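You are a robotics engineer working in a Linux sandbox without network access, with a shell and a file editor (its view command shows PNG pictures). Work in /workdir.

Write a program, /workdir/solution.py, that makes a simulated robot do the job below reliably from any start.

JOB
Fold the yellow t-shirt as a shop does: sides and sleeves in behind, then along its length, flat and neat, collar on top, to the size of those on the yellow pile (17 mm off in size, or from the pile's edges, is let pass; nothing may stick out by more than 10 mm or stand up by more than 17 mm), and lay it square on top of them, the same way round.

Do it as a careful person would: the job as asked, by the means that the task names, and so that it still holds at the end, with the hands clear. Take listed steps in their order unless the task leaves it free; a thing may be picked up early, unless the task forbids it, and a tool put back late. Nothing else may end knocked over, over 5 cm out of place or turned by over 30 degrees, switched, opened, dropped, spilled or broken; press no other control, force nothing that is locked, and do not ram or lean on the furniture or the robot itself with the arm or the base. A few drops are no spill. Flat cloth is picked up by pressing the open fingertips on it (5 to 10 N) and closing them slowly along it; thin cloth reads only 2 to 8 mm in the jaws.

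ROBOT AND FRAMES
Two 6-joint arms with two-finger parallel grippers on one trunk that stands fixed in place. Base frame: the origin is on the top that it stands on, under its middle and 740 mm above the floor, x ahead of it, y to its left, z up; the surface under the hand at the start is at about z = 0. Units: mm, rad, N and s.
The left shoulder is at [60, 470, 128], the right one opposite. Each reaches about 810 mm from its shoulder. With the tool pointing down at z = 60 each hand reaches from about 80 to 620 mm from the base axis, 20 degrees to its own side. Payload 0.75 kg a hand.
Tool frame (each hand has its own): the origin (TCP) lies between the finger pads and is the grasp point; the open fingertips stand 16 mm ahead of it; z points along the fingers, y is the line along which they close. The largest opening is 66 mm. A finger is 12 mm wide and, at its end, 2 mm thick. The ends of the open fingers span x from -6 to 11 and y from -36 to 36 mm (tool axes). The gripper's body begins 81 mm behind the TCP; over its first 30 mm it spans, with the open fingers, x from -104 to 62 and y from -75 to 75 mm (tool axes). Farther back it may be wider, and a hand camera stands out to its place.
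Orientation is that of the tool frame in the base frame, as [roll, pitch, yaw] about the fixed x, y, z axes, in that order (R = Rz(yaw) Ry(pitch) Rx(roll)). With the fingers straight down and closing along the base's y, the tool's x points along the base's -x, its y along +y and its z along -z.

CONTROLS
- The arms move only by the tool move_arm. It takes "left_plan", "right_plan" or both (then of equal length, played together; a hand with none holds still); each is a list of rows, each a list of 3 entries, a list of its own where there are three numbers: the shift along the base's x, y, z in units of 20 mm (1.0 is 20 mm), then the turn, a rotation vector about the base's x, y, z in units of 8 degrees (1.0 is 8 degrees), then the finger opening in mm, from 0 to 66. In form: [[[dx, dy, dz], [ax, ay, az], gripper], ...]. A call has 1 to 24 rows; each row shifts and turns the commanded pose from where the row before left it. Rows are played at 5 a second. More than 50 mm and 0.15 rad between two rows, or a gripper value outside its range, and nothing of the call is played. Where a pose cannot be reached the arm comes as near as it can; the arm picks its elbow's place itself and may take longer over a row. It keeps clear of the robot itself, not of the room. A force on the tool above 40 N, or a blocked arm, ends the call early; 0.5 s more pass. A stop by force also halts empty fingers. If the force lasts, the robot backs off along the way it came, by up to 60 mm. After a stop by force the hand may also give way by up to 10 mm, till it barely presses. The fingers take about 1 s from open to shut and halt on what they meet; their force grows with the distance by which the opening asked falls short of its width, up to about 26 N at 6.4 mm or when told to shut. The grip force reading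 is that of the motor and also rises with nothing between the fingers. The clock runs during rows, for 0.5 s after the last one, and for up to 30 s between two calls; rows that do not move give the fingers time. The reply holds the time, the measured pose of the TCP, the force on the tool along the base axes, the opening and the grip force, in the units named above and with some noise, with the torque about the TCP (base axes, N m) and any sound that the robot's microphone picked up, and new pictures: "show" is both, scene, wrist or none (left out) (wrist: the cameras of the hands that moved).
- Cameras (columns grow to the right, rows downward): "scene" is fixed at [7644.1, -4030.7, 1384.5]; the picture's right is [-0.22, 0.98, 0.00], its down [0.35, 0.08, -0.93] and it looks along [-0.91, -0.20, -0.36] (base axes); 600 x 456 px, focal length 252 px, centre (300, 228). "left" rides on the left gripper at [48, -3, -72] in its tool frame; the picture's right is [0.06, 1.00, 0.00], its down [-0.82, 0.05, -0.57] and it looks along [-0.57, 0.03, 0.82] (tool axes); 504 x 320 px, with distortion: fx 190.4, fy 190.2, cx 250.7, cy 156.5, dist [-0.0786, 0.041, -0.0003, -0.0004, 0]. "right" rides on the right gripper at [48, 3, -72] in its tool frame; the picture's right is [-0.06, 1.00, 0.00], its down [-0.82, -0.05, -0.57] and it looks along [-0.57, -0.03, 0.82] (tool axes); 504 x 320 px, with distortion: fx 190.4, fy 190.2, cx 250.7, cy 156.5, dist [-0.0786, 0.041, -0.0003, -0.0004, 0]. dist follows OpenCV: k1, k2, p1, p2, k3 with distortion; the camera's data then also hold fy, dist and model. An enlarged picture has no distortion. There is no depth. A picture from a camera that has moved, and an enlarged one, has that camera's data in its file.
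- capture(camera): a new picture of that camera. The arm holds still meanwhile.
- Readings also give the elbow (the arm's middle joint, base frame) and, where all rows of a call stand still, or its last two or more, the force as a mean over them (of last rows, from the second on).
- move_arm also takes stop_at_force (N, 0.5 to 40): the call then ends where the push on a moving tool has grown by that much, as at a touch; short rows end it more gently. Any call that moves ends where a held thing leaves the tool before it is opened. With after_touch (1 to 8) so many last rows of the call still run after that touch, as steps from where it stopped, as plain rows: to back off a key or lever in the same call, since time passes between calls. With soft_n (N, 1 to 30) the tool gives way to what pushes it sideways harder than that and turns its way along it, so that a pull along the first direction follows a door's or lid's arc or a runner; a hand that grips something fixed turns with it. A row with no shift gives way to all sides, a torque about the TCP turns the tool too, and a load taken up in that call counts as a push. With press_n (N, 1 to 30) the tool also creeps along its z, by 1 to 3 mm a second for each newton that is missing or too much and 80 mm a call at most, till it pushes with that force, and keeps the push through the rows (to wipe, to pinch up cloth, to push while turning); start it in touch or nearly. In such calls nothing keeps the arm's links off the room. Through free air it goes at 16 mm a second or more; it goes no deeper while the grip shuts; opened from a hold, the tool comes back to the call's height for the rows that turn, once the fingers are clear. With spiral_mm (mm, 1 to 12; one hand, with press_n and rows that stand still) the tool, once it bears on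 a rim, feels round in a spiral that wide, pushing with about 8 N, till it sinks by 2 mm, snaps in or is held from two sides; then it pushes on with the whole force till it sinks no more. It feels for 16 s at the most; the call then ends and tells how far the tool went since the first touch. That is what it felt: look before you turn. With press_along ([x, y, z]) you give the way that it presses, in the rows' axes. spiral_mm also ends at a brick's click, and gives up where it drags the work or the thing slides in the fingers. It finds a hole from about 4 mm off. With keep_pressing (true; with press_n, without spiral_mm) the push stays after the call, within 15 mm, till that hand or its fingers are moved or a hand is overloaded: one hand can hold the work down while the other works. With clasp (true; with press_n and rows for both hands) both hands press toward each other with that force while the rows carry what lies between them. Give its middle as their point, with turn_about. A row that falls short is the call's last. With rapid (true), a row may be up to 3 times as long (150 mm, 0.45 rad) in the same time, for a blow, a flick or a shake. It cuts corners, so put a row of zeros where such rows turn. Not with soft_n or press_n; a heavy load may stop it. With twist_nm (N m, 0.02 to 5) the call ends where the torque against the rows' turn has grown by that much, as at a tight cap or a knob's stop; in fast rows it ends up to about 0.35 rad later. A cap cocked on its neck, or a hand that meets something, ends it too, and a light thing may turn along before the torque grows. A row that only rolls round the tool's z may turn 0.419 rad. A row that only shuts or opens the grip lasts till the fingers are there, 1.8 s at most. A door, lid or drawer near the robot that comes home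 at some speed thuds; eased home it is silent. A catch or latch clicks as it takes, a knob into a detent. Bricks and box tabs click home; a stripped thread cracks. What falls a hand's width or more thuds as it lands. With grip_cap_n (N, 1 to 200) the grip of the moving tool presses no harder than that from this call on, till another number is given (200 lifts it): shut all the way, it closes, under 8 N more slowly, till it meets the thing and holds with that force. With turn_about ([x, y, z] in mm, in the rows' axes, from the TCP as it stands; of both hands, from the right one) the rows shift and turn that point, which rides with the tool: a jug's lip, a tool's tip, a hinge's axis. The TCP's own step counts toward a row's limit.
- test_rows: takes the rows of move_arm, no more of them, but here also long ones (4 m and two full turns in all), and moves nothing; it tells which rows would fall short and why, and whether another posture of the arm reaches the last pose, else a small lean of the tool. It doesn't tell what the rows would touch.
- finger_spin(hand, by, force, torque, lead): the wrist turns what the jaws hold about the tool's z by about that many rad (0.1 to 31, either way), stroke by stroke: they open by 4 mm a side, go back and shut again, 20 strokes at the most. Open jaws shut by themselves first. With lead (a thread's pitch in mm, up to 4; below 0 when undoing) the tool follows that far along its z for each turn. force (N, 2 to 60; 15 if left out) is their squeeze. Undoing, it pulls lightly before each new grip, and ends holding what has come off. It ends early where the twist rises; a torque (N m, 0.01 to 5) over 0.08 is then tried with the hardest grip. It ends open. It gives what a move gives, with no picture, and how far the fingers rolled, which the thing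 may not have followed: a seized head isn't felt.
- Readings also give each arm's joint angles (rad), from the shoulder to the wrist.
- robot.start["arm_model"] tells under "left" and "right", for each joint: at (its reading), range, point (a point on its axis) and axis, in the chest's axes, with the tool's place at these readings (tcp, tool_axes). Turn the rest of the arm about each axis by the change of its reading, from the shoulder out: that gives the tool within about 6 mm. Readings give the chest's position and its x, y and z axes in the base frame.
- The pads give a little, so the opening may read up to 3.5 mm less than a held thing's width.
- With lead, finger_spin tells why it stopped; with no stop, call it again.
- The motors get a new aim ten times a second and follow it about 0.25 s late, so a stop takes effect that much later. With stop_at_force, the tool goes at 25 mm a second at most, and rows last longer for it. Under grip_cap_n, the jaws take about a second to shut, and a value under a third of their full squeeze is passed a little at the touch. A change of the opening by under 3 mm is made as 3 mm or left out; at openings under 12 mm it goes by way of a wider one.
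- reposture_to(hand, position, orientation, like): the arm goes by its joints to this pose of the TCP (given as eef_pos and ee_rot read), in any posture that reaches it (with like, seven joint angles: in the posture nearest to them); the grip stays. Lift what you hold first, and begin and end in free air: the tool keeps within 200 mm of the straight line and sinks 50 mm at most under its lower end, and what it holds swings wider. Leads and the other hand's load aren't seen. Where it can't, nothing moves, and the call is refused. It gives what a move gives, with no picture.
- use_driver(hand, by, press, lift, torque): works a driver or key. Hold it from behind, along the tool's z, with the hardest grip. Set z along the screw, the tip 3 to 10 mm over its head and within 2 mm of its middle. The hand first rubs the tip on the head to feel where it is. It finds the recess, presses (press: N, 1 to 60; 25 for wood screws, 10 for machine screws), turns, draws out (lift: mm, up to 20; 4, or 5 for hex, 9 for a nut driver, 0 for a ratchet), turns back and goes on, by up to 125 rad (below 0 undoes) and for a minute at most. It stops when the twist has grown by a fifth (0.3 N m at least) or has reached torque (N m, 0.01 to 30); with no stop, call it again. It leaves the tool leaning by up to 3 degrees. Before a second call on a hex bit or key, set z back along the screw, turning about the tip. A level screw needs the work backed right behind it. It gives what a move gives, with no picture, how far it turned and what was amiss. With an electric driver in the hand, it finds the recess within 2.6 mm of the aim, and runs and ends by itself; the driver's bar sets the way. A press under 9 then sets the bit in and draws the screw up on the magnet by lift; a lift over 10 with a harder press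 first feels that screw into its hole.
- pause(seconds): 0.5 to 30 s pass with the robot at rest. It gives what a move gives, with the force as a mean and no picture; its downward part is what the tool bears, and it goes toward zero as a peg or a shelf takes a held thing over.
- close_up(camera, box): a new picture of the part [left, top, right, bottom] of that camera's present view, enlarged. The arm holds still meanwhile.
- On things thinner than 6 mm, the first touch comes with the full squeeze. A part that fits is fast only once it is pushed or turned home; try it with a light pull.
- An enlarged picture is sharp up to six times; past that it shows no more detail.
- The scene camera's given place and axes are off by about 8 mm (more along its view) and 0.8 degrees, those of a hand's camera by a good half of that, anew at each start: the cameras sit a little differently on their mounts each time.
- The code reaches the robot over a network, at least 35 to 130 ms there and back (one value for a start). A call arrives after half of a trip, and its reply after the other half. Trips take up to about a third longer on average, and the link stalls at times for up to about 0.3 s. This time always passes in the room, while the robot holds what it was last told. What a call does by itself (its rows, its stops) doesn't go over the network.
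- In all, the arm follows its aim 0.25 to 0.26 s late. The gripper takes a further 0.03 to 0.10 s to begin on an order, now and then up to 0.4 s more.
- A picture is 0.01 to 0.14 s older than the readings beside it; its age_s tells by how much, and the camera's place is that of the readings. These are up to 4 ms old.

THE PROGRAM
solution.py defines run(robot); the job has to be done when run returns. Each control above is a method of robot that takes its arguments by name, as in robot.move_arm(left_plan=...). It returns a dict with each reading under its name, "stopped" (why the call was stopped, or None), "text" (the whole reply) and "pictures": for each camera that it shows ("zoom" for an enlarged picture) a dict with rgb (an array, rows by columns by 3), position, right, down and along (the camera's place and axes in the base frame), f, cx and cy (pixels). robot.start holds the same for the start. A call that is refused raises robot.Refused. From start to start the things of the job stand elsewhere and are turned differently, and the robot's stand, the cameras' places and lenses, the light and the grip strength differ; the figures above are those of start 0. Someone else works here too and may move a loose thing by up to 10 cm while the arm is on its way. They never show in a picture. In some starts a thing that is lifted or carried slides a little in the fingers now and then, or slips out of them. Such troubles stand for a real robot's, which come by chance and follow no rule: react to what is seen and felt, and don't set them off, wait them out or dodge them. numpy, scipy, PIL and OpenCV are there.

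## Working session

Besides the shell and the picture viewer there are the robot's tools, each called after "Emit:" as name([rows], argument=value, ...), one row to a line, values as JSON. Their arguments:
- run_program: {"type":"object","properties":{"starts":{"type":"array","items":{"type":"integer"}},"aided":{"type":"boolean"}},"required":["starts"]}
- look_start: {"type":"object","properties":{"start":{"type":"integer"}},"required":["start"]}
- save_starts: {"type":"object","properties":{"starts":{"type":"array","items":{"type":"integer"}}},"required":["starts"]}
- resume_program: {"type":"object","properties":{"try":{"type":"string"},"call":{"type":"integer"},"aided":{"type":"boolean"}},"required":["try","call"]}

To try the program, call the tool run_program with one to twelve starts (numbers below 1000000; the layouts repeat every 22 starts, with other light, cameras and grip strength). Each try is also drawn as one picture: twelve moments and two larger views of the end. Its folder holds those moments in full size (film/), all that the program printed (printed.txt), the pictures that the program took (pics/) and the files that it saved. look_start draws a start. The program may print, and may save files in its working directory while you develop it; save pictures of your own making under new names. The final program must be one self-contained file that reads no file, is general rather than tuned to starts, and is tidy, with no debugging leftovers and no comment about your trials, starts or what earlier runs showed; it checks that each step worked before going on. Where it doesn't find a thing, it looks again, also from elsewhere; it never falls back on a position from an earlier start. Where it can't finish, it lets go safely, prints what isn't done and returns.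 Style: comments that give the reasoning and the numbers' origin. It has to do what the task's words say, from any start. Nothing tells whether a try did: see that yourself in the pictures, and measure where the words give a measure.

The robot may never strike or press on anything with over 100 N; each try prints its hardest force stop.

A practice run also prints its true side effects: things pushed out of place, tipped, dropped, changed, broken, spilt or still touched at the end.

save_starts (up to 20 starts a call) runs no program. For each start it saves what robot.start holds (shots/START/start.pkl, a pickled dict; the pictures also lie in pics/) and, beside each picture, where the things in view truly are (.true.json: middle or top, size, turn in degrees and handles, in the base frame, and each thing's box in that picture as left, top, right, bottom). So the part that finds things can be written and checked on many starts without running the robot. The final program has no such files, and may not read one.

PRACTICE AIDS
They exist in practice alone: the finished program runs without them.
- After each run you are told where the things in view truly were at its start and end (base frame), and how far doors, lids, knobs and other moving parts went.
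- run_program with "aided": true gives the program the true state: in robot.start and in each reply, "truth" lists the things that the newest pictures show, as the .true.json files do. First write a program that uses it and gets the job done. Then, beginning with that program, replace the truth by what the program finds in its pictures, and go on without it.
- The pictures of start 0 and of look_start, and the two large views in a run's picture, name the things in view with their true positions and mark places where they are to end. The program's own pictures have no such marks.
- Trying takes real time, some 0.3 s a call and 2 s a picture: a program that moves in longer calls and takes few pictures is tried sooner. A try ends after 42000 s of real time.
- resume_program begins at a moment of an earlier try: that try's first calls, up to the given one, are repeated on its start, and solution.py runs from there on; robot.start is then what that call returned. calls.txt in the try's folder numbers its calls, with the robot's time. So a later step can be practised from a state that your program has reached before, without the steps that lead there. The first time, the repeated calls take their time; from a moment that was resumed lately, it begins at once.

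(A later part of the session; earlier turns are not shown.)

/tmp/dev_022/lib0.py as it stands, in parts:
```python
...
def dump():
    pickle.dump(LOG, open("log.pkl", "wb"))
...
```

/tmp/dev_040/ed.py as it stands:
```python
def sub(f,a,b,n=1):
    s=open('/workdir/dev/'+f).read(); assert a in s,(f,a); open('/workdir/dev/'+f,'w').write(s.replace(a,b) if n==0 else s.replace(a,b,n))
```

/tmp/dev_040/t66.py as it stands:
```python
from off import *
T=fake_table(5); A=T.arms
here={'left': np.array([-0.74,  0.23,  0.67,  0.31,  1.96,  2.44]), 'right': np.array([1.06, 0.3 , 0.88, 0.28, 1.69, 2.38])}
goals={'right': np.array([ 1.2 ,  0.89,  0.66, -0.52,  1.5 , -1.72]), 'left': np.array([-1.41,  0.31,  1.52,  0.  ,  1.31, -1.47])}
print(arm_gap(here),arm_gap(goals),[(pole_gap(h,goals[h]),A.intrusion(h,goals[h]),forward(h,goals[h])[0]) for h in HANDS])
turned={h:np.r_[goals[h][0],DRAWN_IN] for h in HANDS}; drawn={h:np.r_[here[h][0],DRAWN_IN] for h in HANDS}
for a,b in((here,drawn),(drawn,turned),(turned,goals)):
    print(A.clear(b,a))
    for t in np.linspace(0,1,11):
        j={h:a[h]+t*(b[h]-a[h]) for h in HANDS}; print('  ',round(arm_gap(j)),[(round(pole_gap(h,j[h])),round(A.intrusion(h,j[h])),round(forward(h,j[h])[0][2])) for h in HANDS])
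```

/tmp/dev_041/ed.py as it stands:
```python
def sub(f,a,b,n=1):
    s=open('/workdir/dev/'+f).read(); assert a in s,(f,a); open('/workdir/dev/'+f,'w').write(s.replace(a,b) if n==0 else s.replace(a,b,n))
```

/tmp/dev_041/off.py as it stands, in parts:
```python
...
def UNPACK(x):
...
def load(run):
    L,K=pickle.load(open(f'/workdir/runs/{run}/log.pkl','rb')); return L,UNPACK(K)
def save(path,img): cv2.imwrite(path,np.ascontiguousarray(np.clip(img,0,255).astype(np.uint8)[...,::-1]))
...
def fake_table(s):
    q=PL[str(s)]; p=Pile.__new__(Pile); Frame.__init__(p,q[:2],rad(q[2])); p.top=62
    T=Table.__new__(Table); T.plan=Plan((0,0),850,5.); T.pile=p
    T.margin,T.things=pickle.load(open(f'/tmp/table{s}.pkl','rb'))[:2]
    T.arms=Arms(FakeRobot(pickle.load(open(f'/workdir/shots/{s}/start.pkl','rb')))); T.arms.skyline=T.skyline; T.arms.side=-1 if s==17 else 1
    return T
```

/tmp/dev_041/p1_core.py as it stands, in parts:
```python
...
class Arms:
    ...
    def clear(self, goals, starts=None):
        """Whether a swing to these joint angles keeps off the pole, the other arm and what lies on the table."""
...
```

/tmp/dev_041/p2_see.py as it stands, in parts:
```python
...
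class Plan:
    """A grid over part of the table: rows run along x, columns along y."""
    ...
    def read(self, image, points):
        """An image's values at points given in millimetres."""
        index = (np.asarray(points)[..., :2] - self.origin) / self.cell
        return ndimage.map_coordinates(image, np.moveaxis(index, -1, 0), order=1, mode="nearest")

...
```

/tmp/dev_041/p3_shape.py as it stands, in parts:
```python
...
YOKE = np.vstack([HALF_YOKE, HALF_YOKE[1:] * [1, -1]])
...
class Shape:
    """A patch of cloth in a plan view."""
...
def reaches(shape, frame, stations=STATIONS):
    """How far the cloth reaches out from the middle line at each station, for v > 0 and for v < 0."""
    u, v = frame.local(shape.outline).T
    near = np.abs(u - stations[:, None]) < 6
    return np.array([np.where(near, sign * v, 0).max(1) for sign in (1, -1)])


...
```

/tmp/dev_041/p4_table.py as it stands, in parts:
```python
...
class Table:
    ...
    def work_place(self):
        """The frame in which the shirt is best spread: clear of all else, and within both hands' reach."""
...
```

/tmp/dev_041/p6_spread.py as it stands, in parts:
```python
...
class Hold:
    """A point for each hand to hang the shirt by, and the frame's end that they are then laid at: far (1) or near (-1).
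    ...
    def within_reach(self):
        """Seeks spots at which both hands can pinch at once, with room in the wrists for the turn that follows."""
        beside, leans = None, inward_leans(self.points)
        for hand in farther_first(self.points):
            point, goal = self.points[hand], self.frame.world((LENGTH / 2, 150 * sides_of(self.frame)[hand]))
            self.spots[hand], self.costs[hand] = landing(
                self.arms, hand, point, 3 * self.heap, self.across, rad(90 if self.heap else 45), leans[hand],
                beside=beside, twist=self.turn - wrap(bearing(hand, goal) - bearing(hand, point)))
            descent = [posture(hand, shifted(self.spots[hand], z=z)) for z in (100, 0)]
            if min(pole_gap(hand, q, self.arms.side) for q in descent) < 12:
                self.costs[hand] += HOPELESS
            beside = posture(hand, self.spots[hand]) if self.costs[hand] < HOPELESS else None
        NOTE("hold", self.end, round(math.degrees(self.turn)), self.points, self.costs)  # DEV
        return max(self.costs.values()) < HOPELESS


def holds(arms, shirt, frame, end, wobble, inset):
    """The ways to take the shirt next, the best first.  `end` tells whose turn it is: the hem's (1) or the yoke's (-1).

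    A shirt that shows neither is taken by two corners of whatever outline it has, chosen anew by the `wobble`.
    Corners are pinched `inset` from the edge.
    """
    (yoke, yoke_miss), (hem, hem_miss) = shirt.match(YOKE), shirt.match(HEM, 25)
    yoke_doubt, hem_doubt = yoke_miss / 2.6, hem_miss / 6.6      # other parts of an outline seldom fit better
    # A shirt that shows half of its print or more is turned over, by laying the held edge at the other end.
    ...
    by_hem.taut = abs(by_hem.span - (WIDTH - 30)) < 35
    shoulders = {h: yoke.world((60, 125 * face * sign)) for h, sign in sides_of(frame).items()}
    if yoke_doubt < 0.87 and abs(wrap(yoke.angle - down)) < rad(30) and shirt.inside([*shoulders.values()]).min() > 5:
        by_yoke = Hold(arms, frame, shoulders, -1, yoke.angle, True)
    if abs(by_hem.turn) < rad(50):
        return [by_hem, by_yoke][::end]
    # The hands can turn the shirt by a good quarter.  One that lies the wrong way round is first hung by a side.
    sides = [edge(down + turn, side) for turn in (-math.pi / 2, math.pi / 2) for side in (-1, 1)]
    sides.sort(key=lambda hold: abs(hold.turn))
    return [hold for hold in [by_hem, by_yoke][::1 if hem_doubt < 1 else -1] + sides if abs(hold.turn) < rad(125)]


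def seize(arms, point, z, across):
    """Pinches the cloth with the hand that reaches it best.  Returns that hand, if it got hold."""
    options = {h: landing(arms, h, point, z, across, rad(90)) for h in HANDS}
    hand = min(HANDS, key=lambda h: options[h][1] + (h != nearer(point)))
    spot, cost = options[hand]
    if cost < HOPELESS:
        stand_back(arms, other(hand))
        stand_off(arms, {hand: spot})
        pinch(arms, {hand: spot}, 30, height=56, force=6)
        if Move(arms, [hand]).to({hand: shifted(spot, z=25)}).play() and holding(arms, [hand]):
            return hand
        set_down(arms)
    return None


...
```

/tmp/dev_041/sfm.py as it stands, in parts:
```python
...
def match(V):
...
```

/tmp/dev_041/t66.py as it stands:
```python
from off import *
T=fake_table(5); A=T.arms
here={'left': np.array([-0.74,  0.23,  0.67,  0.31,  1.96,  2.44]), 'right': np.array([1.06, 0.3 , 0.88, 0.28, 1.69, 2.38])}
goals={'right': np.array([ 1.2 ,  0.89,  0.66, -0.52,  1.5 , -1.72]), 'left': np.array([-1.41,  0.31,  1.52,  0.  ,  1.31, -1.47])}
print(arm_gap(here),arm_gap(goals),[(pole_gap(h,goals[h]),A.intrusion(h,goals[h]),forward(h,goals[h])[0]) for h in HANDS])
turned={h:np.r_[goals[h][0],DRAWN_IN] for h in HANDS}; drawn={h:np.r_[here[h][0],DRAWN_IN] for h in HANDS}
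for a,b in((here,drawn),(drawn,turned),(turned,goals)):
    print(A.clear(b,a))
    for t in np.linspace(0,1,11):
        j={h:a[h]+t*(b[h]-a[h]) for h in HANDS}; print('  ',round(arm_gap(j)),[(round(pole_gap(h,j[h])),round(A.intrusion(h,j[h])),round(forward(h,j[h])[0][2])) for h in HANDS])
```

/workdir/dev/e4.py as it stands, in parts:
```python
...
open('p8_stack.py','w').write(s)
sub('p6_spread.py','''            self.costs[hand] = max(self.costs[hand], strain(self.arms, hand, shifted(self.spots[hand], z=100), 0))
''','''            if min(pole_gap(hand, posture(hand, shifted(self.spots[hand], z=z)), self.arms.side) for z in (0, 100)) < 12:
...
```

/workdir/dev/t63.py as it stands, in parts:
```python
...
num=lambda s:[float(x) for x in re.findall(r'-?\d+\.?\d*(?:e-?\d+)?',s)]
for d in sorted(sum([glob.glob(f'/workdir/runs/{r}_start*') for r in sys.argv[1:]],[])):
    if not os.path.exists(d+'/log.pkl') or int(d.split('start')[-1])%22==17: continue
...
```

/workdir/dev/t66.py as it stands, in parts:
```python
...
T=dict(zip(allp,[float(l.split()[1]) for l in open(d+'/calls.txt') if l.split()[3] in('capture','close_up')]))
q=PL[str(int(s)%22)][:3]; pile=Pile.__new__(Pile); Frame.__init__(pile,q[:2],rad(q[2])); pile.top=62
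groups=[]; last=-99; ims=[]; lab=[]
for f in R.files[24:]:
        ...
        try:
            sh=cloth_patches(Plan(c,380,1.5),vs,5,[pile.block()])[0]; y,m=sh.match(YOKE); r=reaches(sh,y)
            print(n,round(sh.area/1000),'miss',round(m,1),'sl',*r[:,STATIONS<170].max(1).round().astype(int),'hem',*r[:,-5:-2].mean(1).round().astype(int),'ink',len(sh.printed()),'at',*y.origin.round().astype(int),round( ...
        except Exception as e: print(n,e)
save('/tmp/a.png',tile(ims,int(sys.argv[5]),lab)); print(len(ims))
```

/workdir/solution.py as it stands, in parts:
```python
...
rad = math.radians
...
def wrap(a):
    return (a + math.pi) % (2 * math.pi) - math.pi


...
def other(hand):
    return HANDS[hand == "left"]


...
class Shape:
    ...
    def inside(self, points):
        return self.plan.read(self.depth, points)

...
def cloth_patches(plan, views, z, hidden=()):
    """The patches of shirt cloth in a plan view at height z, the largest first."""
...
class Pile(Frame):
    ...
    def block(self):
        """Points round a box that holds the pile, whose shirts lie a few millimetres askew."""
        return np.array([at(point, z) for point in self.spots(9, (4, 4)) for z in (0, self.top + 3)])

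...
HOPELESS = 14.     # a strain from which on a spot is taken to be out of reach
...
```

View /tmp/a.png

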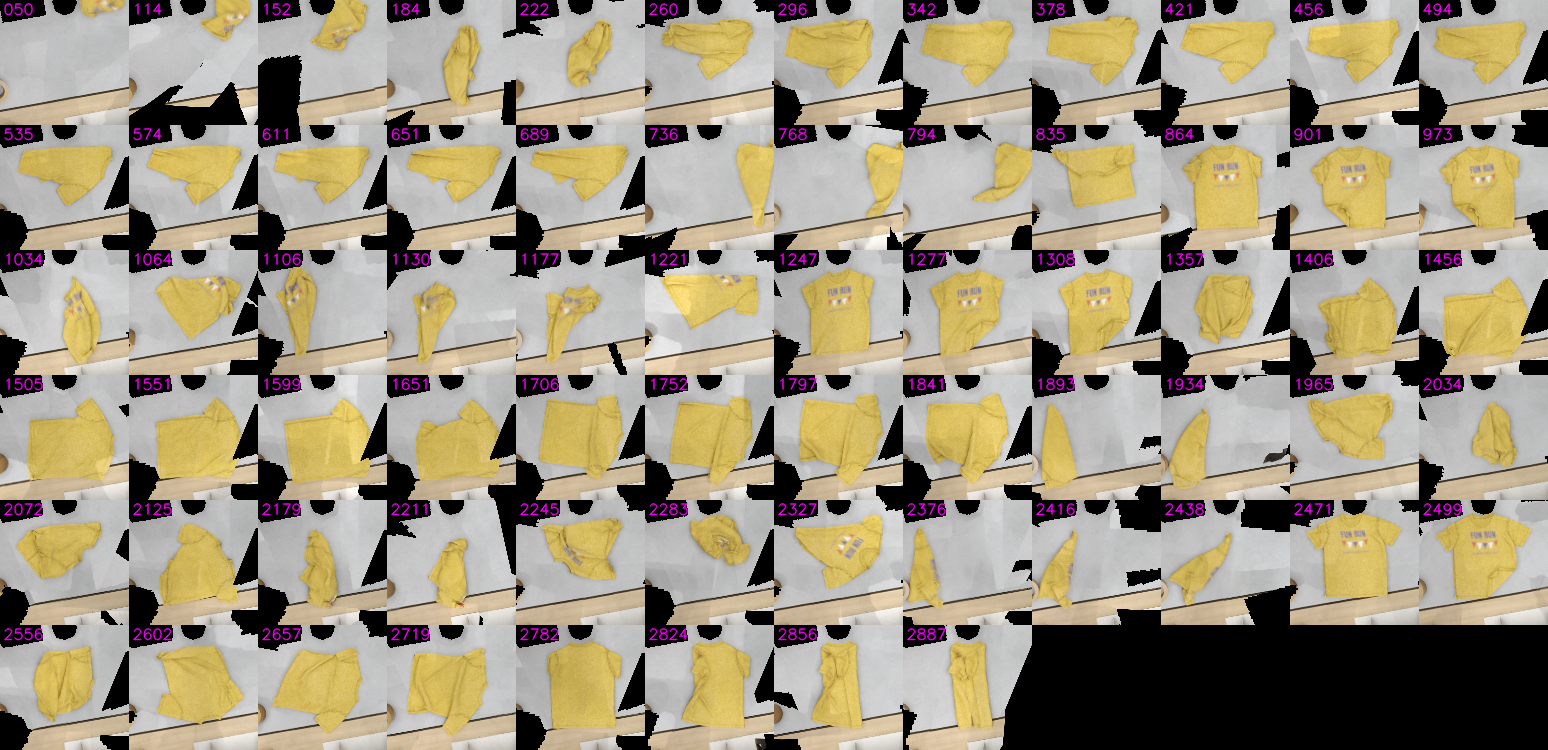

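```bash
cd /workdir/dev; python3 - <<'E'
s=open('t66.py').read()
i=s.index("            print(n,round(sh.area"); j=s.index("        except Exception")
s=s[:i]+'''            SH[n]=sh
'''+s[j:]
s=s.replace("groups=[]; last","SH={}; groups=[]; last").replace("; y,m=sh.match(YOKE); r=reaches(sh,y)","")
s+='''
if SH: pickle.dump({n:(c,sh.colour.clip(0,255).astype(np.uint8),sh.depth>0) for n,sh in SH.items()},open(f'/tmp/shapes_{s}.pkl','wb'))
'''
open('t66.py','w').write(s)
E
python3 t66.py 042 523 200 2800 12 5 x & python3 t66.py 042 528 60 480 12 5 x; wait; cp /tmp/a.png /tmp/b.png; python3 t66.py 042 520 540 1330 12 5 x
cat > t67.py <<'E'
# t67.py start [first last]: the holds that are offered for saved shapes
from off import *
import off
s=int(sys.argv[1]); T=fake_table(s%22); F=T.work_place(); print('frame',F.origin,round(math.degrees(F.angle)))
lo,hi=(int(sys.argv[2]),int(sys.argv[3])) if len(sys.argv)>2 else (0,9999)
for n,(c,col,m) in pickle.load(open(f'/tmp/shapes_{s}.pkl','rb')).items():
    if not lo<=int(n)<=hi: continue
    sh=Shape(Plan(c,380,1.5),col.astype(np.float32),m); off._OUT.clear(); H=holds(T.arms,sh,F,1,0,17); d=off._OUT[0][7:]
    print(n,round(sh.area/1000),d,'|',' '.join(f"e{h.end} t{math.degrees(h.turn):.0f} s{h.span:.0f} {'ok' if h.within_reach() else 'NO'}({h.costs['left']:.0f},{h.costs['right']:.0f});" for h in H))
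E
python3 t67.py 523 250 2000
```

```text
12
62
542 list index out of range
565 list index out of range
20
frame [-90.   0.] -178
260 81 0.71 1.33 1 32 | e1 t120 s81 NO(1,35); e-1 t1 s372 ok(0,1); e1 t39 s272 ok(1,2);
296 98 0.8 1.32 1 -177 | e-1 t111 s250 NO(21,3); e1 t107 s118 NO(1,71); e-1 t-3 s361 ok(0,0); e1 t32 s302 ok(1,2);
342 95 0.44 1.38 1 -18 | e-1 t123 s322 NO(18,4); e1 t107 s120 NO(1,24); e-1 t1 s386 ok(0,0); e1 t35 s296 ok(1,1);
378 98 0.39 1.34 1 -174 | e-1 t117 s317 NO(29,4); e1 t100 s108 NO(1,31); e-1 t-3 s396 ok(0,0); e1 t31 s309 ok(1,1);
421 91 0.47 1.42 1 179 | e1 t114 s100 NO(1,24); e-1 t2 s386 ok(0,1); e1 t38 s287 ok(1,1);
456 87 0.44 1.24 1 -176 | e1 t101 s85 NO(1,24); e-1 t-3 s402 ok(0,1); e1 t36 s278 ok(0,1);
494 85 0.45 1.23 1 -176 | e-1 t123 s297 NO(29,4); e1 t103 s73 NO(1,32); e-1 t-2 s400 ok(0,1); e1 t37 s296 ok(1,2);
535 86 0.4 1.27 1 180 | e1 t109 s80 NO(1,26); e-1 t-1 s407 ok(0,1); e1 t37 s281 ok(0,1);
574 83 0.39 1.36 1 177 | e1 t115 s70 NO(1,38); e-1 t2 s399 ok(0,1); e1 t40 s285 ok(1,1);
611 81 0.75 1.24 1 -180 | e1 t107 s68 NO(1,33); e-1 t-1 s414 ok(0,1); e1 t35 s290 ok(0,1);
651 80 0.84 1.34 1 180 | e1 t117 s64 NO(1,34); e-1 t-0 s402 ok(0,1); e1 t36 s278 ok(0,1);
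689 80 0.98 1.15 1 42 | e1 t113 s47 NO(2,23); e-1 t35 s36 NO(44,1); e1 t36 s296 ok(0,2);
736 52 1.2 1.0 1 76 | e1 t-78 s392 NO(334,0); e-1 t-100 s372 NO(421,1); e-1 t1 s137 NO(19,1); e1 t20 s5 NO(346,1);
768 50 1.15 1.2 1 74 | e-1 t-65 s351 NO(224,1); e-1 t115 s351 NO(266,1);
794 47 1.41 1.5 1 54 | e-1 t-40 s335 ok(1,1); e-1 t140 s335 NO(290,1);
835 93 1.5 0.52 1 9 | e1 t-9 s274 ok(0,0); e-1 t-2 s368 ok(0,0);
864 132 0.51 0.63 -1 0 | e-1 t79 s295 NO(0,233); e-1 t-84 s323 NO(271,0); e1 t96 s323 NO(36,4); e1 t-101 s295 NO(4,52);
901 122 0.36 1.2 -1 88 | e-1 t71 s180 ok(0,11); e-1 t-82 s326 NO(252,0); e1 t98 s326 NO(37,4); e1 t-109 s180 NO(4,47);
973 121 0.8 1.23 -1 89 | e-1 t69 s186 ok(0,11); e-1 t-84 s329 NO(253,0); e1 t96 s329 NO(36,4); e1 t-111 s186 NO(4,50);
1034 54 0.78 1.6 1 -94 | e-1 t-83 s250 ok(7,0); e1 t-88 s324 NO(260,0); e-1 t2 s2 NO(14,1); e1 t9 s26 NO(230,4);
1064 82 1.06 0.55 1 -56 | e1 t57 s267 ok(0,6); e-1 t36 s40 NO(34,1); e-1 t-4 s358 ok(1,0); e1 t-43 s332 ok(3,0);
1106 51 1.2 1.62 -1 76 | e-1 t-90 s402 NO(3,24); e-1 t90 s402 NO(3,247);
1130 47 1.12 1.39 1 57 | e-1 t-75 s363 NO(3,17); e-1 t105 s363 NO(3,279);
1177 54 1.25 1.47 -1 -91 | e-1 t-59 s385 ok(1,2); e-1 t121 s385 NO(17,278);
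1221 89 1.3 0.71 1 -58 | e1 t59 s258 ok(0,8); e-1 t88 s107 NO(49,2); e-1 t1 s438 ok(1,0); e1 t-10 s306 ok(1,0);
1247 122 0.48 0.46 -1 2 | e-1 t83 s311 NO(0,253); e-1 t-84 s326 NO(236,0); e1 t96 s326 NO(16,3); e1 t-97 s311 NO(3,24);
1277 111 0.3 1.41 -1 -89 | e-1 t-81 s201 ok(7,1); e-1 t83 s315 NO(0,237); e1 t-97 s315 NO(4,23); e1 t99 s201 NO(36,3);
1308 112 0.37 1.36 -1 -88 | e-1 t82 s308 NO(0,234); e-1 t-85 s191 ok(7,2); e1 t95 s191 NO(19,3); e1 t-98 s308 NO(3,23);
1357 77 1.1 1.32 1 77 | e1 t3 s162 ok(1,0); e-1 t4 s171 NO(15,0);
1406 109 0.63 0.82 1 -77 | e1 t73 s252 NO(0,77); e-1 t89 s250 NO(33,3); e1 t-3 s235 ok(3,1); e-1 t-21 s270 ok(0,1);
1456 127 1.05 0.43 1 -92 | e1 t90 s251 NO(0,275); e-1 t85 s271 NO(15,2); e1 t5 s291 ok(1,3); e-1 t-15 s311 ok(0,1);
1505 132 0.92 0.52 1 -93 | e1 t92 s266 NO(0,285); e-1 t86 s340 ok(12,2); e1 t2 s332 ok(2,1); e-1 t-18 s300 ok(0,1);
1551 128 1.4 0.44 1 -90 | e1 t90 s248 NO(0,274); e-1 t93 s299 NO(44,3); e1 t1 s323 ok(1,1); e-1 t-19 s304 ok(0,1);
1599 132 1.36 0.6 1 -84 | e1 t83 s276 NO(0,252); e-1 t83 s310 NO(24,3); e1 t-4 s339 ok(3,1); e-1 t-20 s298 ok(0,0);
1651 122 1.41 1.19 1 -86 | e1 t-1 s345 ok(2,1); e-1 t-22 s256 ok(0,1);
1706 129 0.35 0.61 1 -100 | e1 t100 s277 NO(1,246); e-1 t107 s250 NO(23,3); e-1 t-1 s312 ok(0,1); e1 t20 s287 ok(0,3);
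1752 127 0.43 0.6 1 -103 | e1 t102 s272 NO(1,231); e-1 t116 s250 NO(23,3); e-1 t-1 s313 ok(0,1); e1 t30 s239 ok(0,13);
1797 134 0.39 0.39 1 -97 | e1 t96 s272 NO(1,79); e-1 t110 s250 NO(23,3); e-1 t-3 s328 ok(0,0); e1 t31 s254 ok(1,5);
1841 126 0.61 0.93 1 -91 | e1 t94 s191 NO(1,19); e-1 t113 s250 NO(18,3); e-1 t-7 s325 ok(0,1); e1 t35 s230 ok(1,6);
1893 51 1.28 1.14 1 101 | e-1 t-92 s371 NO(3,27); e-1 t88 s371 NO(2,344);
1934 51 1.33 1.45 1 85 | e-1 t-67 s355 NO(4,18); e-1 t113 s355 NO(3,343);
1965 99 0.98 1.36 1 -175 | e-1 t103 s237 NO(23,1); e1 t92 s0 NO(1,56); e1 t42 s329 ok(0,2); e-1 t61 s32 NO(35,1); e1 t-119 s32 NO(29,2);
```

View /tmp/a.png

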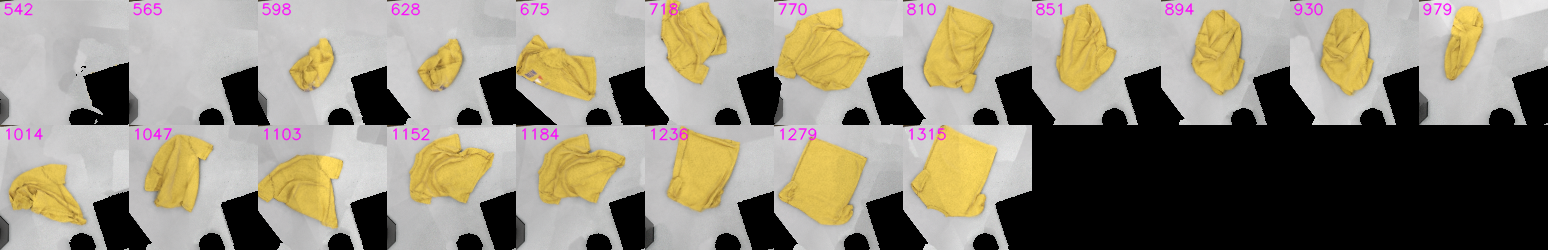

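```bash
cd /workdir/dev; cp -r /workdir/dev /tmp/dev_042; cp ../solution.py /tmp/solution_042.py; cat > /tmp/e.py <<'E'
import sys; sys.path.insert(0,'/workdir/dev')
from ed import sub
f='p6_spread.py'
sub(f, '''        return max(self.costs.values()) < HOPELESS

''', '''        return max(self.costs.values()) < HOPELESS

    def narrowed(self, shirt, share):
        """Like holds in which one hand has moved a share of the way to the other, where it may reach better."""
        for hand, point in self.points.items():
            point = point + share * (self.points[other(hand)] - point)
            if (1 - share) * self.span > 150 and shirt.inside([point])[0] > 10:     # 150: room for both grippers
                yield Hold(self.arms, self.frame, {**self.points, hand: point}, self.end, self.across)

''')
sub(f, '''    sides.sort(key=lambda hold: abs(hold.turn))
    return [hold for hold in [by_hem, by_yoke][::1 if hem_doubt < 1 else -1] + sides if abs(hold.turn) < rad(125)]
''', '''    sides.sort(key=lambda hold: math.hypot(hold.turn, wrap(by_hem.turn - hold.turn)))    # the turn is shared evenly
    options = []
    for group in ([by_hem, by_yoke][::1 if hem_doubt < 1 else -1], sides):
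        group = [hold for hold in group if abs(hold.turn) < rad(125)]
        options += group + [narrow for share in (0.2, 0.38) for hold in group for narrow in hold.narrowed(shirt, share)]
    return options
''')
E
python3 /tmp/e.py; cat > t68.py <<'E'
# first reachable hold, old against new, on saved shapes
from off import *
import off
src=open('/tmp/dev_042/p6_spread.py').read(); old=src[src.index('def holds('):src.index('def seize(')].replace('def holds(','def holds0('); exec(old,off.__dict__)
TB={}
def show(s,n,sh):
    if s%22 not in TB: T=fake_table(s%22); TB[s%22]=T,T.work_place()
    T,F=TB[s%22]; out=[]; t=time.time()
    for f in (off.holds0,holds):
        off._OUT.clear(); H=f(T.arms,sh,F,1,0,17); d=off._OUT[0][7:]; h=next((h for h in H if h.within_reach()),None)
        out.append(f"e{h.end} t{math.degrees(h.turn):.0f} s{h.span:.0f} ({h.costs['left']:.0f},{h.costs['right']:.0f})" if h else f'fetch{"" if H else " EMPTY"}')
    if out[0]!=out[1] or s==523 or 'EMPTY' in out[1]: print(s,s%22,n,round(sh.area/1000),d,'|',out[0],'->',out[1] if out[0]!=out[1] else '=',flush=True)
    return out[0]!=out[1]
if sys.argv[1]=='pics':
    for s in (523,520,528):
        for n,(c,col,m) in pickle.load(open(f'/tmp/shapes_{s}.pkl','rb')).items():
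            if m.sum()*2.25>60000: show(s,n,Shape(Plan(c,380,1.5),col.astype(np.float32),m))
else:
    N=[]
    for d in sorted(sum([glob.glob(f'/workdir/runs/{r}_start*') for r in sys.argv[1:]],[])):
        s=int(d.split('start')[-1]); K=pickle.load(open(d+'/log.pkl','rb'))[1]; T=fake_table(s%22)
        for k,e in enumerate(K['seen']):
            if not re.match('hang|fetch|unfold',e['stage']): continue
            sh=cloth_patches(Plan(e['outline'].mean(0),330,1.5),UNPACK(e['views']),e['z'],[T.pile.block()])[0]; N.append(show(s,k,sh))
    print(sum(N),len(N))
E
export OMP_NUM_THREADS=1 OPENBLAS_NUM_THREADS=1; (timeout 560 python3 t68.py 040 039 > /tmp/o2.txt 2>&1 &  timeout 560 python3 t68.py pics > /tmp/o1.txt 2>&1; wait); cat /tmp/o1.txt /tmp/o2.txt
```

```text
523 17 260 81 0.71 1.33 1 32 | e-1 t1 s372 (0,1) -> e1 t39 s272 (1,2)
523 17 296 98 0.8 1.32 1 -177 | e-1 t-3 s361 (0,0) -> e-1 t111 s200 (9,9)
523 17 342 95 0.44 1.38 1 -18 | e-1 t1 s386 (0,0) -> e1 t35 s296 (1,1)
523 17 378 98 0.39 1.34 1 -174 | e-1 t-3 s396 (0,0) -> e-1 t117 s253 (11,4)
523 17 421 91 0.47 1.42 1 179 | e-1 t2 s386 (0,1) -> e1 t38 s287 (1,1)
523 17 456 87 0.44 1.24 1 -176 | e-1 t-3 s402 (0,1) -> e1 t36 s278 (0,1)
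523 17 494 85 0.45 1.23 1 -176 | e-1 t-2 s400 (0,1) -> e-1 t123 s238 (11,6)
523 17 535 86 0.4 1.27 1 180 | e-1 t-1 s407 (0,1) -> e1 t37 s281 (0,1)
523 17 574 83 0.39 1.36 1 177 | e-1 t2 s399 (0,1) -> e1 t40 s285 (1,1)
523 17 611 81 0.75 1.24 1 -180 | e-1 t-1 s414 (0,1) -> e1 t35 s290 (0,1)
523 17 651 80 0.84 1.34 1 180 | e-1 t-0 s402 (0,1) -> e1 t36 s278 (0,1)
523 17 689 80 0.98 1.15 1 42 | e1 t36 s296 (0,2) -> =
523 17 835 93 1.5 0.52 1 9 | e1 t-9 s274 (0,0) -> =
523 17 864 132 0.51 0.63 -1 0 | fetch -> e-1 t-84 s200 (10,1)
523 17 901 122 0.36 1.2 -1 88 | e-1 t71 s180 (0,11) -> =
523 17 973 121 0.8 1.23 -1 89 | e-1 t69 s186 (0,11) -> =
523 17 1064 82 1.06 0.55 1 -56 | e1 t57 s267 (0,6) -> =
523 17 1221 89 1.3 0.71 1 -58 | e1 t59 s258 (0,8) -> =
523 17 1247 122 0.48 0.46 -1 2 | fetch -> e-1 t-84 s261 (13,0)
523 17 1277 111 0.3 1.41 -1 -89 | e-1 t-81 s201 (7,1) -> =
523 17 1308 112 0.37 1.36 -1 -88 | e-1 t-85 s191 (7,2) -> =
523 17 1357 77 1.1 1.32 1 77 | e1 t3 s162 (1,0) -> =
523 17 1406 109 0.63 0.82 1 -77 | e1 t-3 s235 (3,1) -> e1 t73 s156 (1,12)
523 17 1456 127 1.05 0.43 1 -92 | e1 t5 s291 (1,3) -> =
523 17 1505 132 0.92 0.52 1 -93 | e-1 t86 s340 (12,2) -> =
523 17 1551 128 1.4 0.44 1 -90 | e1 t1 s323 (1,1) -> e-1 t93 s185 (6,4)
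523 17 1599 132 1.36 0.6 1 -84 | e1 t-4 s339 (3,1) -> e-1 t83 s192 (6,3)
523 17 1651 122 1.41 1.19 1 -86 | e1 t-1 s345 (2,1) -> =
523 17 1706 129 0.35 0.61 1 -100 | e-1 t-1 s312 (0,1) -> e1 t20 s287 (0,3)
523 17 1752 127 0.43 0.6 1 -103 | e-1 t-1 s313 (0,1) -> e1 t102 s218 (1,12)
523 17 1797 134 0.39 0.39 1 -97 | e-1 t-3 s328 (0,0) -> e1 t96 s218 (1,13)
523 17 1841 126 0.61 0.93 1 -91 | e-1 t-7 s325 (0,1) -> e1 t94 s153 (6,10)
523 17 1965 99 0.98 1.36 1 -175 | e1 t42 s329 (0,2) -> e-1 t103 s190 (11,2)
523 17 2072 78 0.96 1.46 1 -178 | e1 t53 s182 (0,12) -> =
523 17 2125 109 0.8 1.18 1 9 | e-1 t-60 s250 (3,1) -> =
523 17 2245 84 1.29 1.18 -1 -173 | e-1 t11 s192 (1,0) -> =
523 17 2327 96 1.15 1.58 -1 28 | e-1 t-25 s209 (1,1) -> =
523 17 2471 140 0.55 0.64 -1 -1 | fetch -> =
523 17 2499 131 0.29 1.32 -1 -90 | e-1 t-66 s197 (6,1) -> =
523 17 2556 83 0.93 1.11 1 -176 | e-1 t-100 s236 (3,10) -> =
523 17 2602 120 0.56 0.91 1 -171 | e-1 t63 s269 (6,2) -> =
523 17 2657 122 0.21 1.0 1 -119 | e-1 t1 s254 (0,0) -> e1 t29 s290 (1,5)
523 17 2719 121 0.33 0.39 1 -99 | e-1 t107 s250 (12,3) -> =
523 17 2782 136 0.17 0.71 1 -1 | e1 t0 s278 (2,1) -> =
406 10 14 91 1.28 0.88 1 121 | e1 t-4 s399 (0,0) -> e-1 t-40 s378 (1,0)
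406 10 15 90 1.35 0.87 1 121 | e1 t-4 s398 (0,0) -> e-1 t-39 s377 (1,0)
435 17 4 101 1.22 0.75 1 -180 | e1 t-82 s279 (8,0) -> e-1 t-96 s288 (3,10)
457 17 7 123 0.95 0.53 1 83 | e-1 t1 s320 (0,0) -> e1 t-84 s215 (13,1)
457 17 11 126 0.63 0.47 1 91 | e1 t2 s351 (2,1) -> e-1 t-85 s155 (5,5)
457 17 13 127 0.6 0.49 1 87 | e1 t4 s339 (1,3) -> e-1 t-83 s155 (5,9)
457 17 14 126 0.58 0.33 1 92 | e1 t-0 s368 (2,1) -> e-1 t-87 s155 (5,8)
457 17 15 117 0.94 1.06 1 98 | e1 t-4 s350 (3,1) -> e-1 t-90 s160 (4,5)
457 17 16 116 0.92 1.09 1 2 | e1 t1 s384 (1,1) -> e-1 t-79 s154 (3,5)
457 17 17 116 0.88 1.12 1 1 | e1 t-2 s368 (2,1) -> e-1 t-82 s161 (4,5)
457 17 18 111 0.54 1.04 1 -3 | e1 t3 s359 (1,1) -> e-1 t-74 s159 (3,3)
479 17 4 85 1.45 0.7 -1 -2 | e-1 t-71 s223 (7,0) -> e-1 t81 s213 (1,7)
501 17 4 84 1.4 0.66 -1 0 | e-1 t81 s205 (1,10) -> e-1 t-82 s231 (6,1)
13 229
```

```bash
cd /workdir; ls; ls dev | head -120; cmp solution.py /tmp/solution_042.py && echo same; wc solution.py; diff /tmp/dev_042/p6_spread.py dev/p6_spread.py; for f in dev/p*.py; do cmp $f /tmp/dev_042/$(basename $f); done
```

```text
dev
pics
runs
shots
solution.py
start0
build.sh
dryall.sh
e1.py
e11.py
e12.py
e13.py
e14.py
e15.py
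e16.py
e17.py
e2.py
e3.py
e4.py
ed.py
fake.py
final.py
fitk.py
fk.py
head.py
k13.py
keys.py
lib2.py
mkres.py
mkset.py
mont.py
off.py
old
p0_dev.py
p1_core.py
p2_see.py
p3_shape.py
p4_table.py
p5_hands.py
p6_spread.py
p7_fold.py
p8_stack.py
piles.json
pv.py
res.py
sfm.py
states.py
t13.py
t14.py
t15.py
t16.py
t17.py
t18.py
t19.py
t20.py
t21.py
t22.py
t23.py
t24.py
t25.py
t26.py
t27.py
t30.py
t31.py
t32.py
t33.py
t34.py
t35.py
t40.py
t41.py
t42.py
t43.py
t44.py
t45.py
t46.py
t47.py
t48.py
t49.py
t50.py
t51.py
t52.py
t53.py
t54.py
t55.py
t56.py
t57.py
t58.py
t59.py
t6.py
t60.py
t61.py
t62.py
t63.py
t64.py
t65.py
t66.py
t67.py
t68.py
var.py
x.py
xr.py
same
  2241  15928 119522 solution.py
72a73,79
>     def narrowed(self, shirt, share):
>         """Like holds in which one hand has moved a share of the way to the other, where it may reach better."""
>         for hand, point in self.points.items():
>             point = point + share * (self.points[other(hand)] - point)
>             if (1 - share) * self.span > 150 and shirt.inside([point])[0] > 10:     # 150: room for both grippers
>                 yield Hold(self.arms, self.frame, {**self.points, hand: point}, self.end, self.across)
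> 
108,109c115,120
<     sides.sort(key=lambda hold: abs(hold.turn))
<     return [hold for hold in [by_hem, by_yoke][::1 if hem_doubt < 1 else -1] + sides if abs(hold.turn) < rad(125)]
---
>     sides.sort(key=lambda hold: math.hypot(hold.turn, wrap(by_hem.turn - hold.turn)))    # the turn is shared evenly
>     options = []
>     for group in ([by_hem, by_yoke][::1 if hem_doubt < 1 else -1], sides):
>         group = [hold for hold in group if abs(hold.turn) < rad(125)]
>         options += group + [narrow for share in (0.2, 0.38) for hold in group for narrow in hold.narrowed(shirt, share)]
>     return options
dev/p6_spread.py /tmp/dev_042/p6_spread.py differ: byte 4046, line 73
```

```bash
cd /workdir/dev; cat build.sh; cat dryall.sh; cat x.py; cat final.py; cat p0_dev.py
```

```text
#!/bin/bash
cd /workdir/dev; cat p0_dev.py p[1-8]_*.py "$@" > ../solution.py; python3 -m py_compile ../solution.py; rm -rf ../__pycache__
#!/bin/bash
cd /workdir/dev; export OMP_NUM_THREADS=1 OPENBLAS_NUM_THREADS=1
echo "$@" | tr ' ' '\n' | xargs -P2 -I{} sh -c 'python3 fk.py x.py {} > /tmp/dry/out{}.txt 2>&1'
for s in "$@"; do echo "--- $(tail -1 /tmp/dry/out$s.txt | cut -c1-150)  FAKE: $(grep FAKE /tmp/dry/out$s.txt | awk '{print $2,$3,$NF}' | sed 's/\[array.*,//' | sort | uniq -c | tr -s ' ' | tr '\n' ';' | cut -c1-200)"
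awk '/^=====/{st=$2" "$NF} /^TIGHT|TROUBLE|NO CLEAR/{print "   ",st,substr($0,1,80)} /===== fetch/{print "    fetch"}' /tmp/dry/$s/log.txt | awk '!(/TIGHT/ && $5>8 && $7>4 && $9<30 && $11>-0.05)' | head -6; done
PILES = [[167.0, -211.0, 31.0], [197.0, -209.0, -19.0], [255.0, -171.0, 8.0], [175.0, -168.0, -8.0], [222.0, -191.0, 23.0], [197.0, -212.0, -34.0], [203.0, -176.0, -13.0], [226.0, -151.0, -9.0], [239.0, -199.0, -36.0], [125.0, -231.0, -7.0], [201.0, -210.0, -6.0], [165.0, -272.0, -12.0], [84.0, -222.0, 8.0], [229.0, -265.0, -28.0], [127.0, -186.0, 18.0], [40.0, -208.0, 24.0], [253.0, -103.0, -13.0], [38.0, 229.0, -170.0], [251.0, -228.0, 29.0], [123.0, -232.0, 3.0], [252.0, -115.0, -33.0], [-15.0, -245.0, 14.0]]
def PICK(pile):
    n = int(np.argmin([np.linalg.norm(pile.origin - p[:2]) + 150 * abs(wrap(pile.angle - rad(p[2]))) for p in PILES]))
    V.update(VARIANTS.get(n, {})); NOTE("layout", n, "variant", V)
def FAIL(what):
    if V.get("fail") == what: del V["fail"]; raise Trouble("as a test")
def LAID(table, views):
    A = table.arms; t = TRUTH(A); p = TRUTH(A, "folded yellow t-shirt"); p = p if p and p["centre"][2] > 45 else _KEEP.get("bare_T")
    k = sum(x.startswith("lie") and "_" not in x for x in _KEEP)
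    for name in (f"lie{k}", "final"): KEEP(name, views); KEEP(name + "_T", t)
    KEEP("pile_T", p)
    if t and p:
        F = Frame(p["centre"][:2], rad(p["yaw"] + 90))
        NOTE("laid", "top", t["top_z"], "local", F.local(np.array(t["corners"])).round().tolist(), "own", F.local(np.array(t["own_corners"])).round().tolist(), "neck", F.local(np.array(t["neck"])).round())
def UPSET(table, shirt, yoke):
    how = V.pop("upset", None); arms = table.arms
    if not how: return shirt, yoke
    frame = table.work_place(); NOTE("TROUBLE upset", how)
    hold = holds(arms, shirt, frame, 1, 0, 17)[0]
    if how == "rope": seize(arms, hold.points["right"], 0, frame.angle); trail(arms, frame)
    else: hold.end = -1; hold.within_reach(); hang_and_lay(table, frame, hold)
    if how == "reverse":
        shirt = table.find_shirt(frame.shirt_spots(), 5)
        for k in range(2):
            inner = shirt.plan.xy[shirt.depth > 17]; local = Frame((0, 0), frame.angle - math.pi / 2).local(inner)
            hold = Hold(arms, frame, {h: inner[np.argmax(local @ (1, 0.8 * s))] for h, s in sides_of(frame).items()}, 1, frame.angle - math.pi / 2)
            if hold.within_reach(): hang_and_lay(table, frame, hold)
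            if k == 0: shirt = table.find_shirt(frame.shirt_spots(), 5)
    NOTE("TROUBLE upset done")
    return spread(table, table.find_shirt(frame.shirt_spots(), 5))
VARIANTS = {}
# builds the final solution.py and lints it
import glob, ast, re, collections, builtins
text = open('/workdir/dev/head.py').read() + ''.join(l for f in sorted(glob.glob('/workdir/dev/p[1-8]_*.py')) for l in open(f) if not l.rstrip().endswith('# DEV'))
open('/workdir/solution.py', 'w').write(text)
tree = ast.parse(text); compile(text, 'solution.py', 'exec')
words = collections.Counter(re.findall(r'\w+', re.sub(r'""".*?"""|#[^\n]*', '', text, flags=re.S)))
top = set()
for n in ast.walk(tree):
    if isinstance(n, (ast.FunctionDef, ast.ClassDef)) and words[n.name] < 2 and n.name != 'run': print('unused def', n.name)
    if isinstance(n, ast.Attribute) and isinstance(n.ctx, ast.Store) and not any(isinstance(m, ast.Attribute) and m.attr == n.attr and isinstance(m.ctx, ast.Load) for m in ast.walk(tree)): print('unused attr', n.attr)
for n in tree.body:
    for m in ast.walk(n) if not isinstance(n, (ast.FunctionDef, ast.ClassDef)) else [n]:
        name = getattr(m, 'id', None) if isinstance(getattr(m, 'ctx', None), ast.Store) else (m.asname or m.name) if isinstance(m, ast.alias) else getattr(m, 'name', None)
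        if name: top.add(name); words[name] < 2 and name != 'run' and print('unused', name)
def funcs(n):
    for m in n.body:
        if isinstance(m, ast.FunctionDef): yield m
        elif isinstance(m, ast.ClassDef): yield from funcs(m)
for f in funcs(tree):
    stored = {m.id for m in ast.walk(f) if isinstance(m, ast.Name) and isinstance(m.ctx, ast.Store)} | {m.arg for m in ast.walk(f) if isinstance(m, ast.arg)} | {m.name for m in ast.walk(f) if isinstance(m, (ast.FunctionDef, ast.ExceptHandler)) and m is not f and m.name}
    loaded = {m.id for m in ast.walk(f) if isinstance(m, ast.Name) and isinstance(m.ctx, ast.Load)}
    if stored - loaded - {'_', 'self'}: print('unused in', f.name, stored - loaded - {'_', 'self'})
    if loaded - stored - top - set(dir(builtins)): print('UNDEFINED in', f.name, loaded - stored - top - set(dir(builtins)))
L = text.split('\n'); print(len(L), 'lines; over 120:', sum(len(l) > 120 for l in L), 'longest', max(map(len, L)))
print([l for l in L if re.search(r'DEV|NOTE|layout|start \d|trial', l)])
import pickle, time
V = {}; _LOG = []; _T0 = time.time(); _OUT = []
def NOTE(*a):
    import numpy as np
    with np.printoptions(suppress=True, linewidth=200, precision=2):
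        _OUT.append(" ".join(str(x) for x in a))
def TRACE(arms, control, arguments, reply):
    import numpy as np
    r = arms.reading
    _LOG.append((control, {k: v for k, v in arguments.items()}, {k: v for k, v in reply.items() if k != "pictures"}))
    if control in ("capture", "close_up"): return
    s = f"#{len(_LOG)} t={r['time_s']} wall={time.time()-_T0:.0f} " + ",".join(k for k in arguments if "plan" not in k)
    for h in ("left", "right"):
        if h + "_plan" in arguments:
            s += f" |{h[0]} n={len(arguments[h+'_plan'])} {arms.tip(h).round(1)} e={(arms.read_pose(h)[0]-forward(h,arms.goal[h])[0]).round(0)} w={r[h+'_width']} Fz={r[h+'_wrist_force'][2]}"
    if reply.get("stopped"): s += " STOPPED " + str(reply["stopped"])[:70]
    s += "".join(" SHORT " + str(v) for k, v in reply.items() if "out of reach" in k)
    NOTE(s)
_KEEP = {}
def KEEP(name, x): _KEEP[name] = PACK(x)
def MORE(name, x): _KEEP.setdefault(name, []).append(PACK(x))
def SHOW(name, rgb):
    import cv2, numpy as np
    cv2.imwrite(f"v_{name}.jpg", np.ascontiguousarray(np.clip(rgb, 0, 255).astype(np.uint8)[..., ::-1]), [1, 93])
def PACK(x):
    if isinstance(x, (list, tuple)): return [PACK(y) for y in x]
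    if isinstance(x, dict): return {k: PACK(v) for k, v in x.items()}
    if type(x).__name__ == "View": return {"__view__": {**x.__dict__, "unhidden": None, "layers": None, "rgb": cv2.imencode(".jpg", x.rgb[..., ::-1], [1, 97, cv2.IMWRITE_JPEG_SAMPLING_FACTOR, cv2.IMWRITE_JPEG_SAMPLING_FACTOR_444])[1]}}
    return x
def DUMP():
    open("log.txt", "w").write("\n".join(_OUT) + "\n")
    pickle.dump((_LOG, PACK(_KEEP)), open("log.pkl", "wb"))
def TRUTH(arms, name="yellow t-shirt"):
    for c, a, r in _LOG[::-1]:
        t = [x for x in r.get("truth") or [] if x["name"] == name]
        if t: return max(t, key=lambda x: x["centre"][2])
def CHECK(arms, paths):
    import numpy as np
    n = len(next(iter(paths.values())))
    J = [{h: paths[h][i] if h in paths else arms.joints(h) for h in HANDS} for i in range(n)]
    g = min(arm_gap(j) for j in J); p = min(pole_gap(h, j[h]) for j in J for h in paths); t = max(arms.intrusion(h, j[h]) for j in J for h in paths)
    m = min(min((j[h] - Q_MIN).min(), (Q_MAX - j[h]).min()) for j in J for h in paths)
    if g < 15 or p < 8 or t > 5 or m < -.03: NOTE(f"TIGHT arms {g:.0f} pole {p:.0f} intrusion {t:.0f} joints {m:.2f}", *[f"{i}/{n}{h[0]}{fingertips(h, j[h]).round()}p{pole_gap(h, j[h]):.0f}i{arms.intrusion(h, j[h]):.0f}" for i, j in enumerate(J) for h in paths if pole_gap(h, j[h]) < 8 or arms.intrusion(h, j[h]) > 15][:8])
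def PEEK(arms, hands, what):
    if V.get("peek"): [MORE("peek", [what, len(_LOG), arms.view(h, (126, 90, 378, 250))]) for h in hands]
def FAKE(table, frame, what):
    if type(table.arms.robot).__name__ == "Fake": table.arms.robot.show(frame, what)
_STAGE = ["start"]
def STAGE(name):
    _STAGE[0] = name; NOTE("=====", name, "call", len(_LOG))
    if max(l[2].get("time_s", 0) for l in _LOG) > V.get("limit", 1200): raise RuntimeError("limit")
def SEEN(arms, views, shape, z):
    t = TRUTH(arms)
    MORE("seen", dict(stage=_STAGE[0], call=len(_LOG), views=list(views), z=z, T=t, outline=shape.outline[::3]))
    NOTE("seen", len(_KEEP["seen"]) - 1, _STAGE[0], "area", round(shape.area), "centre", shape.centre, *(["open", t["lies_open"], "top", t["top_z"], t["own_corners"], t["neck"]] if t else []))
```

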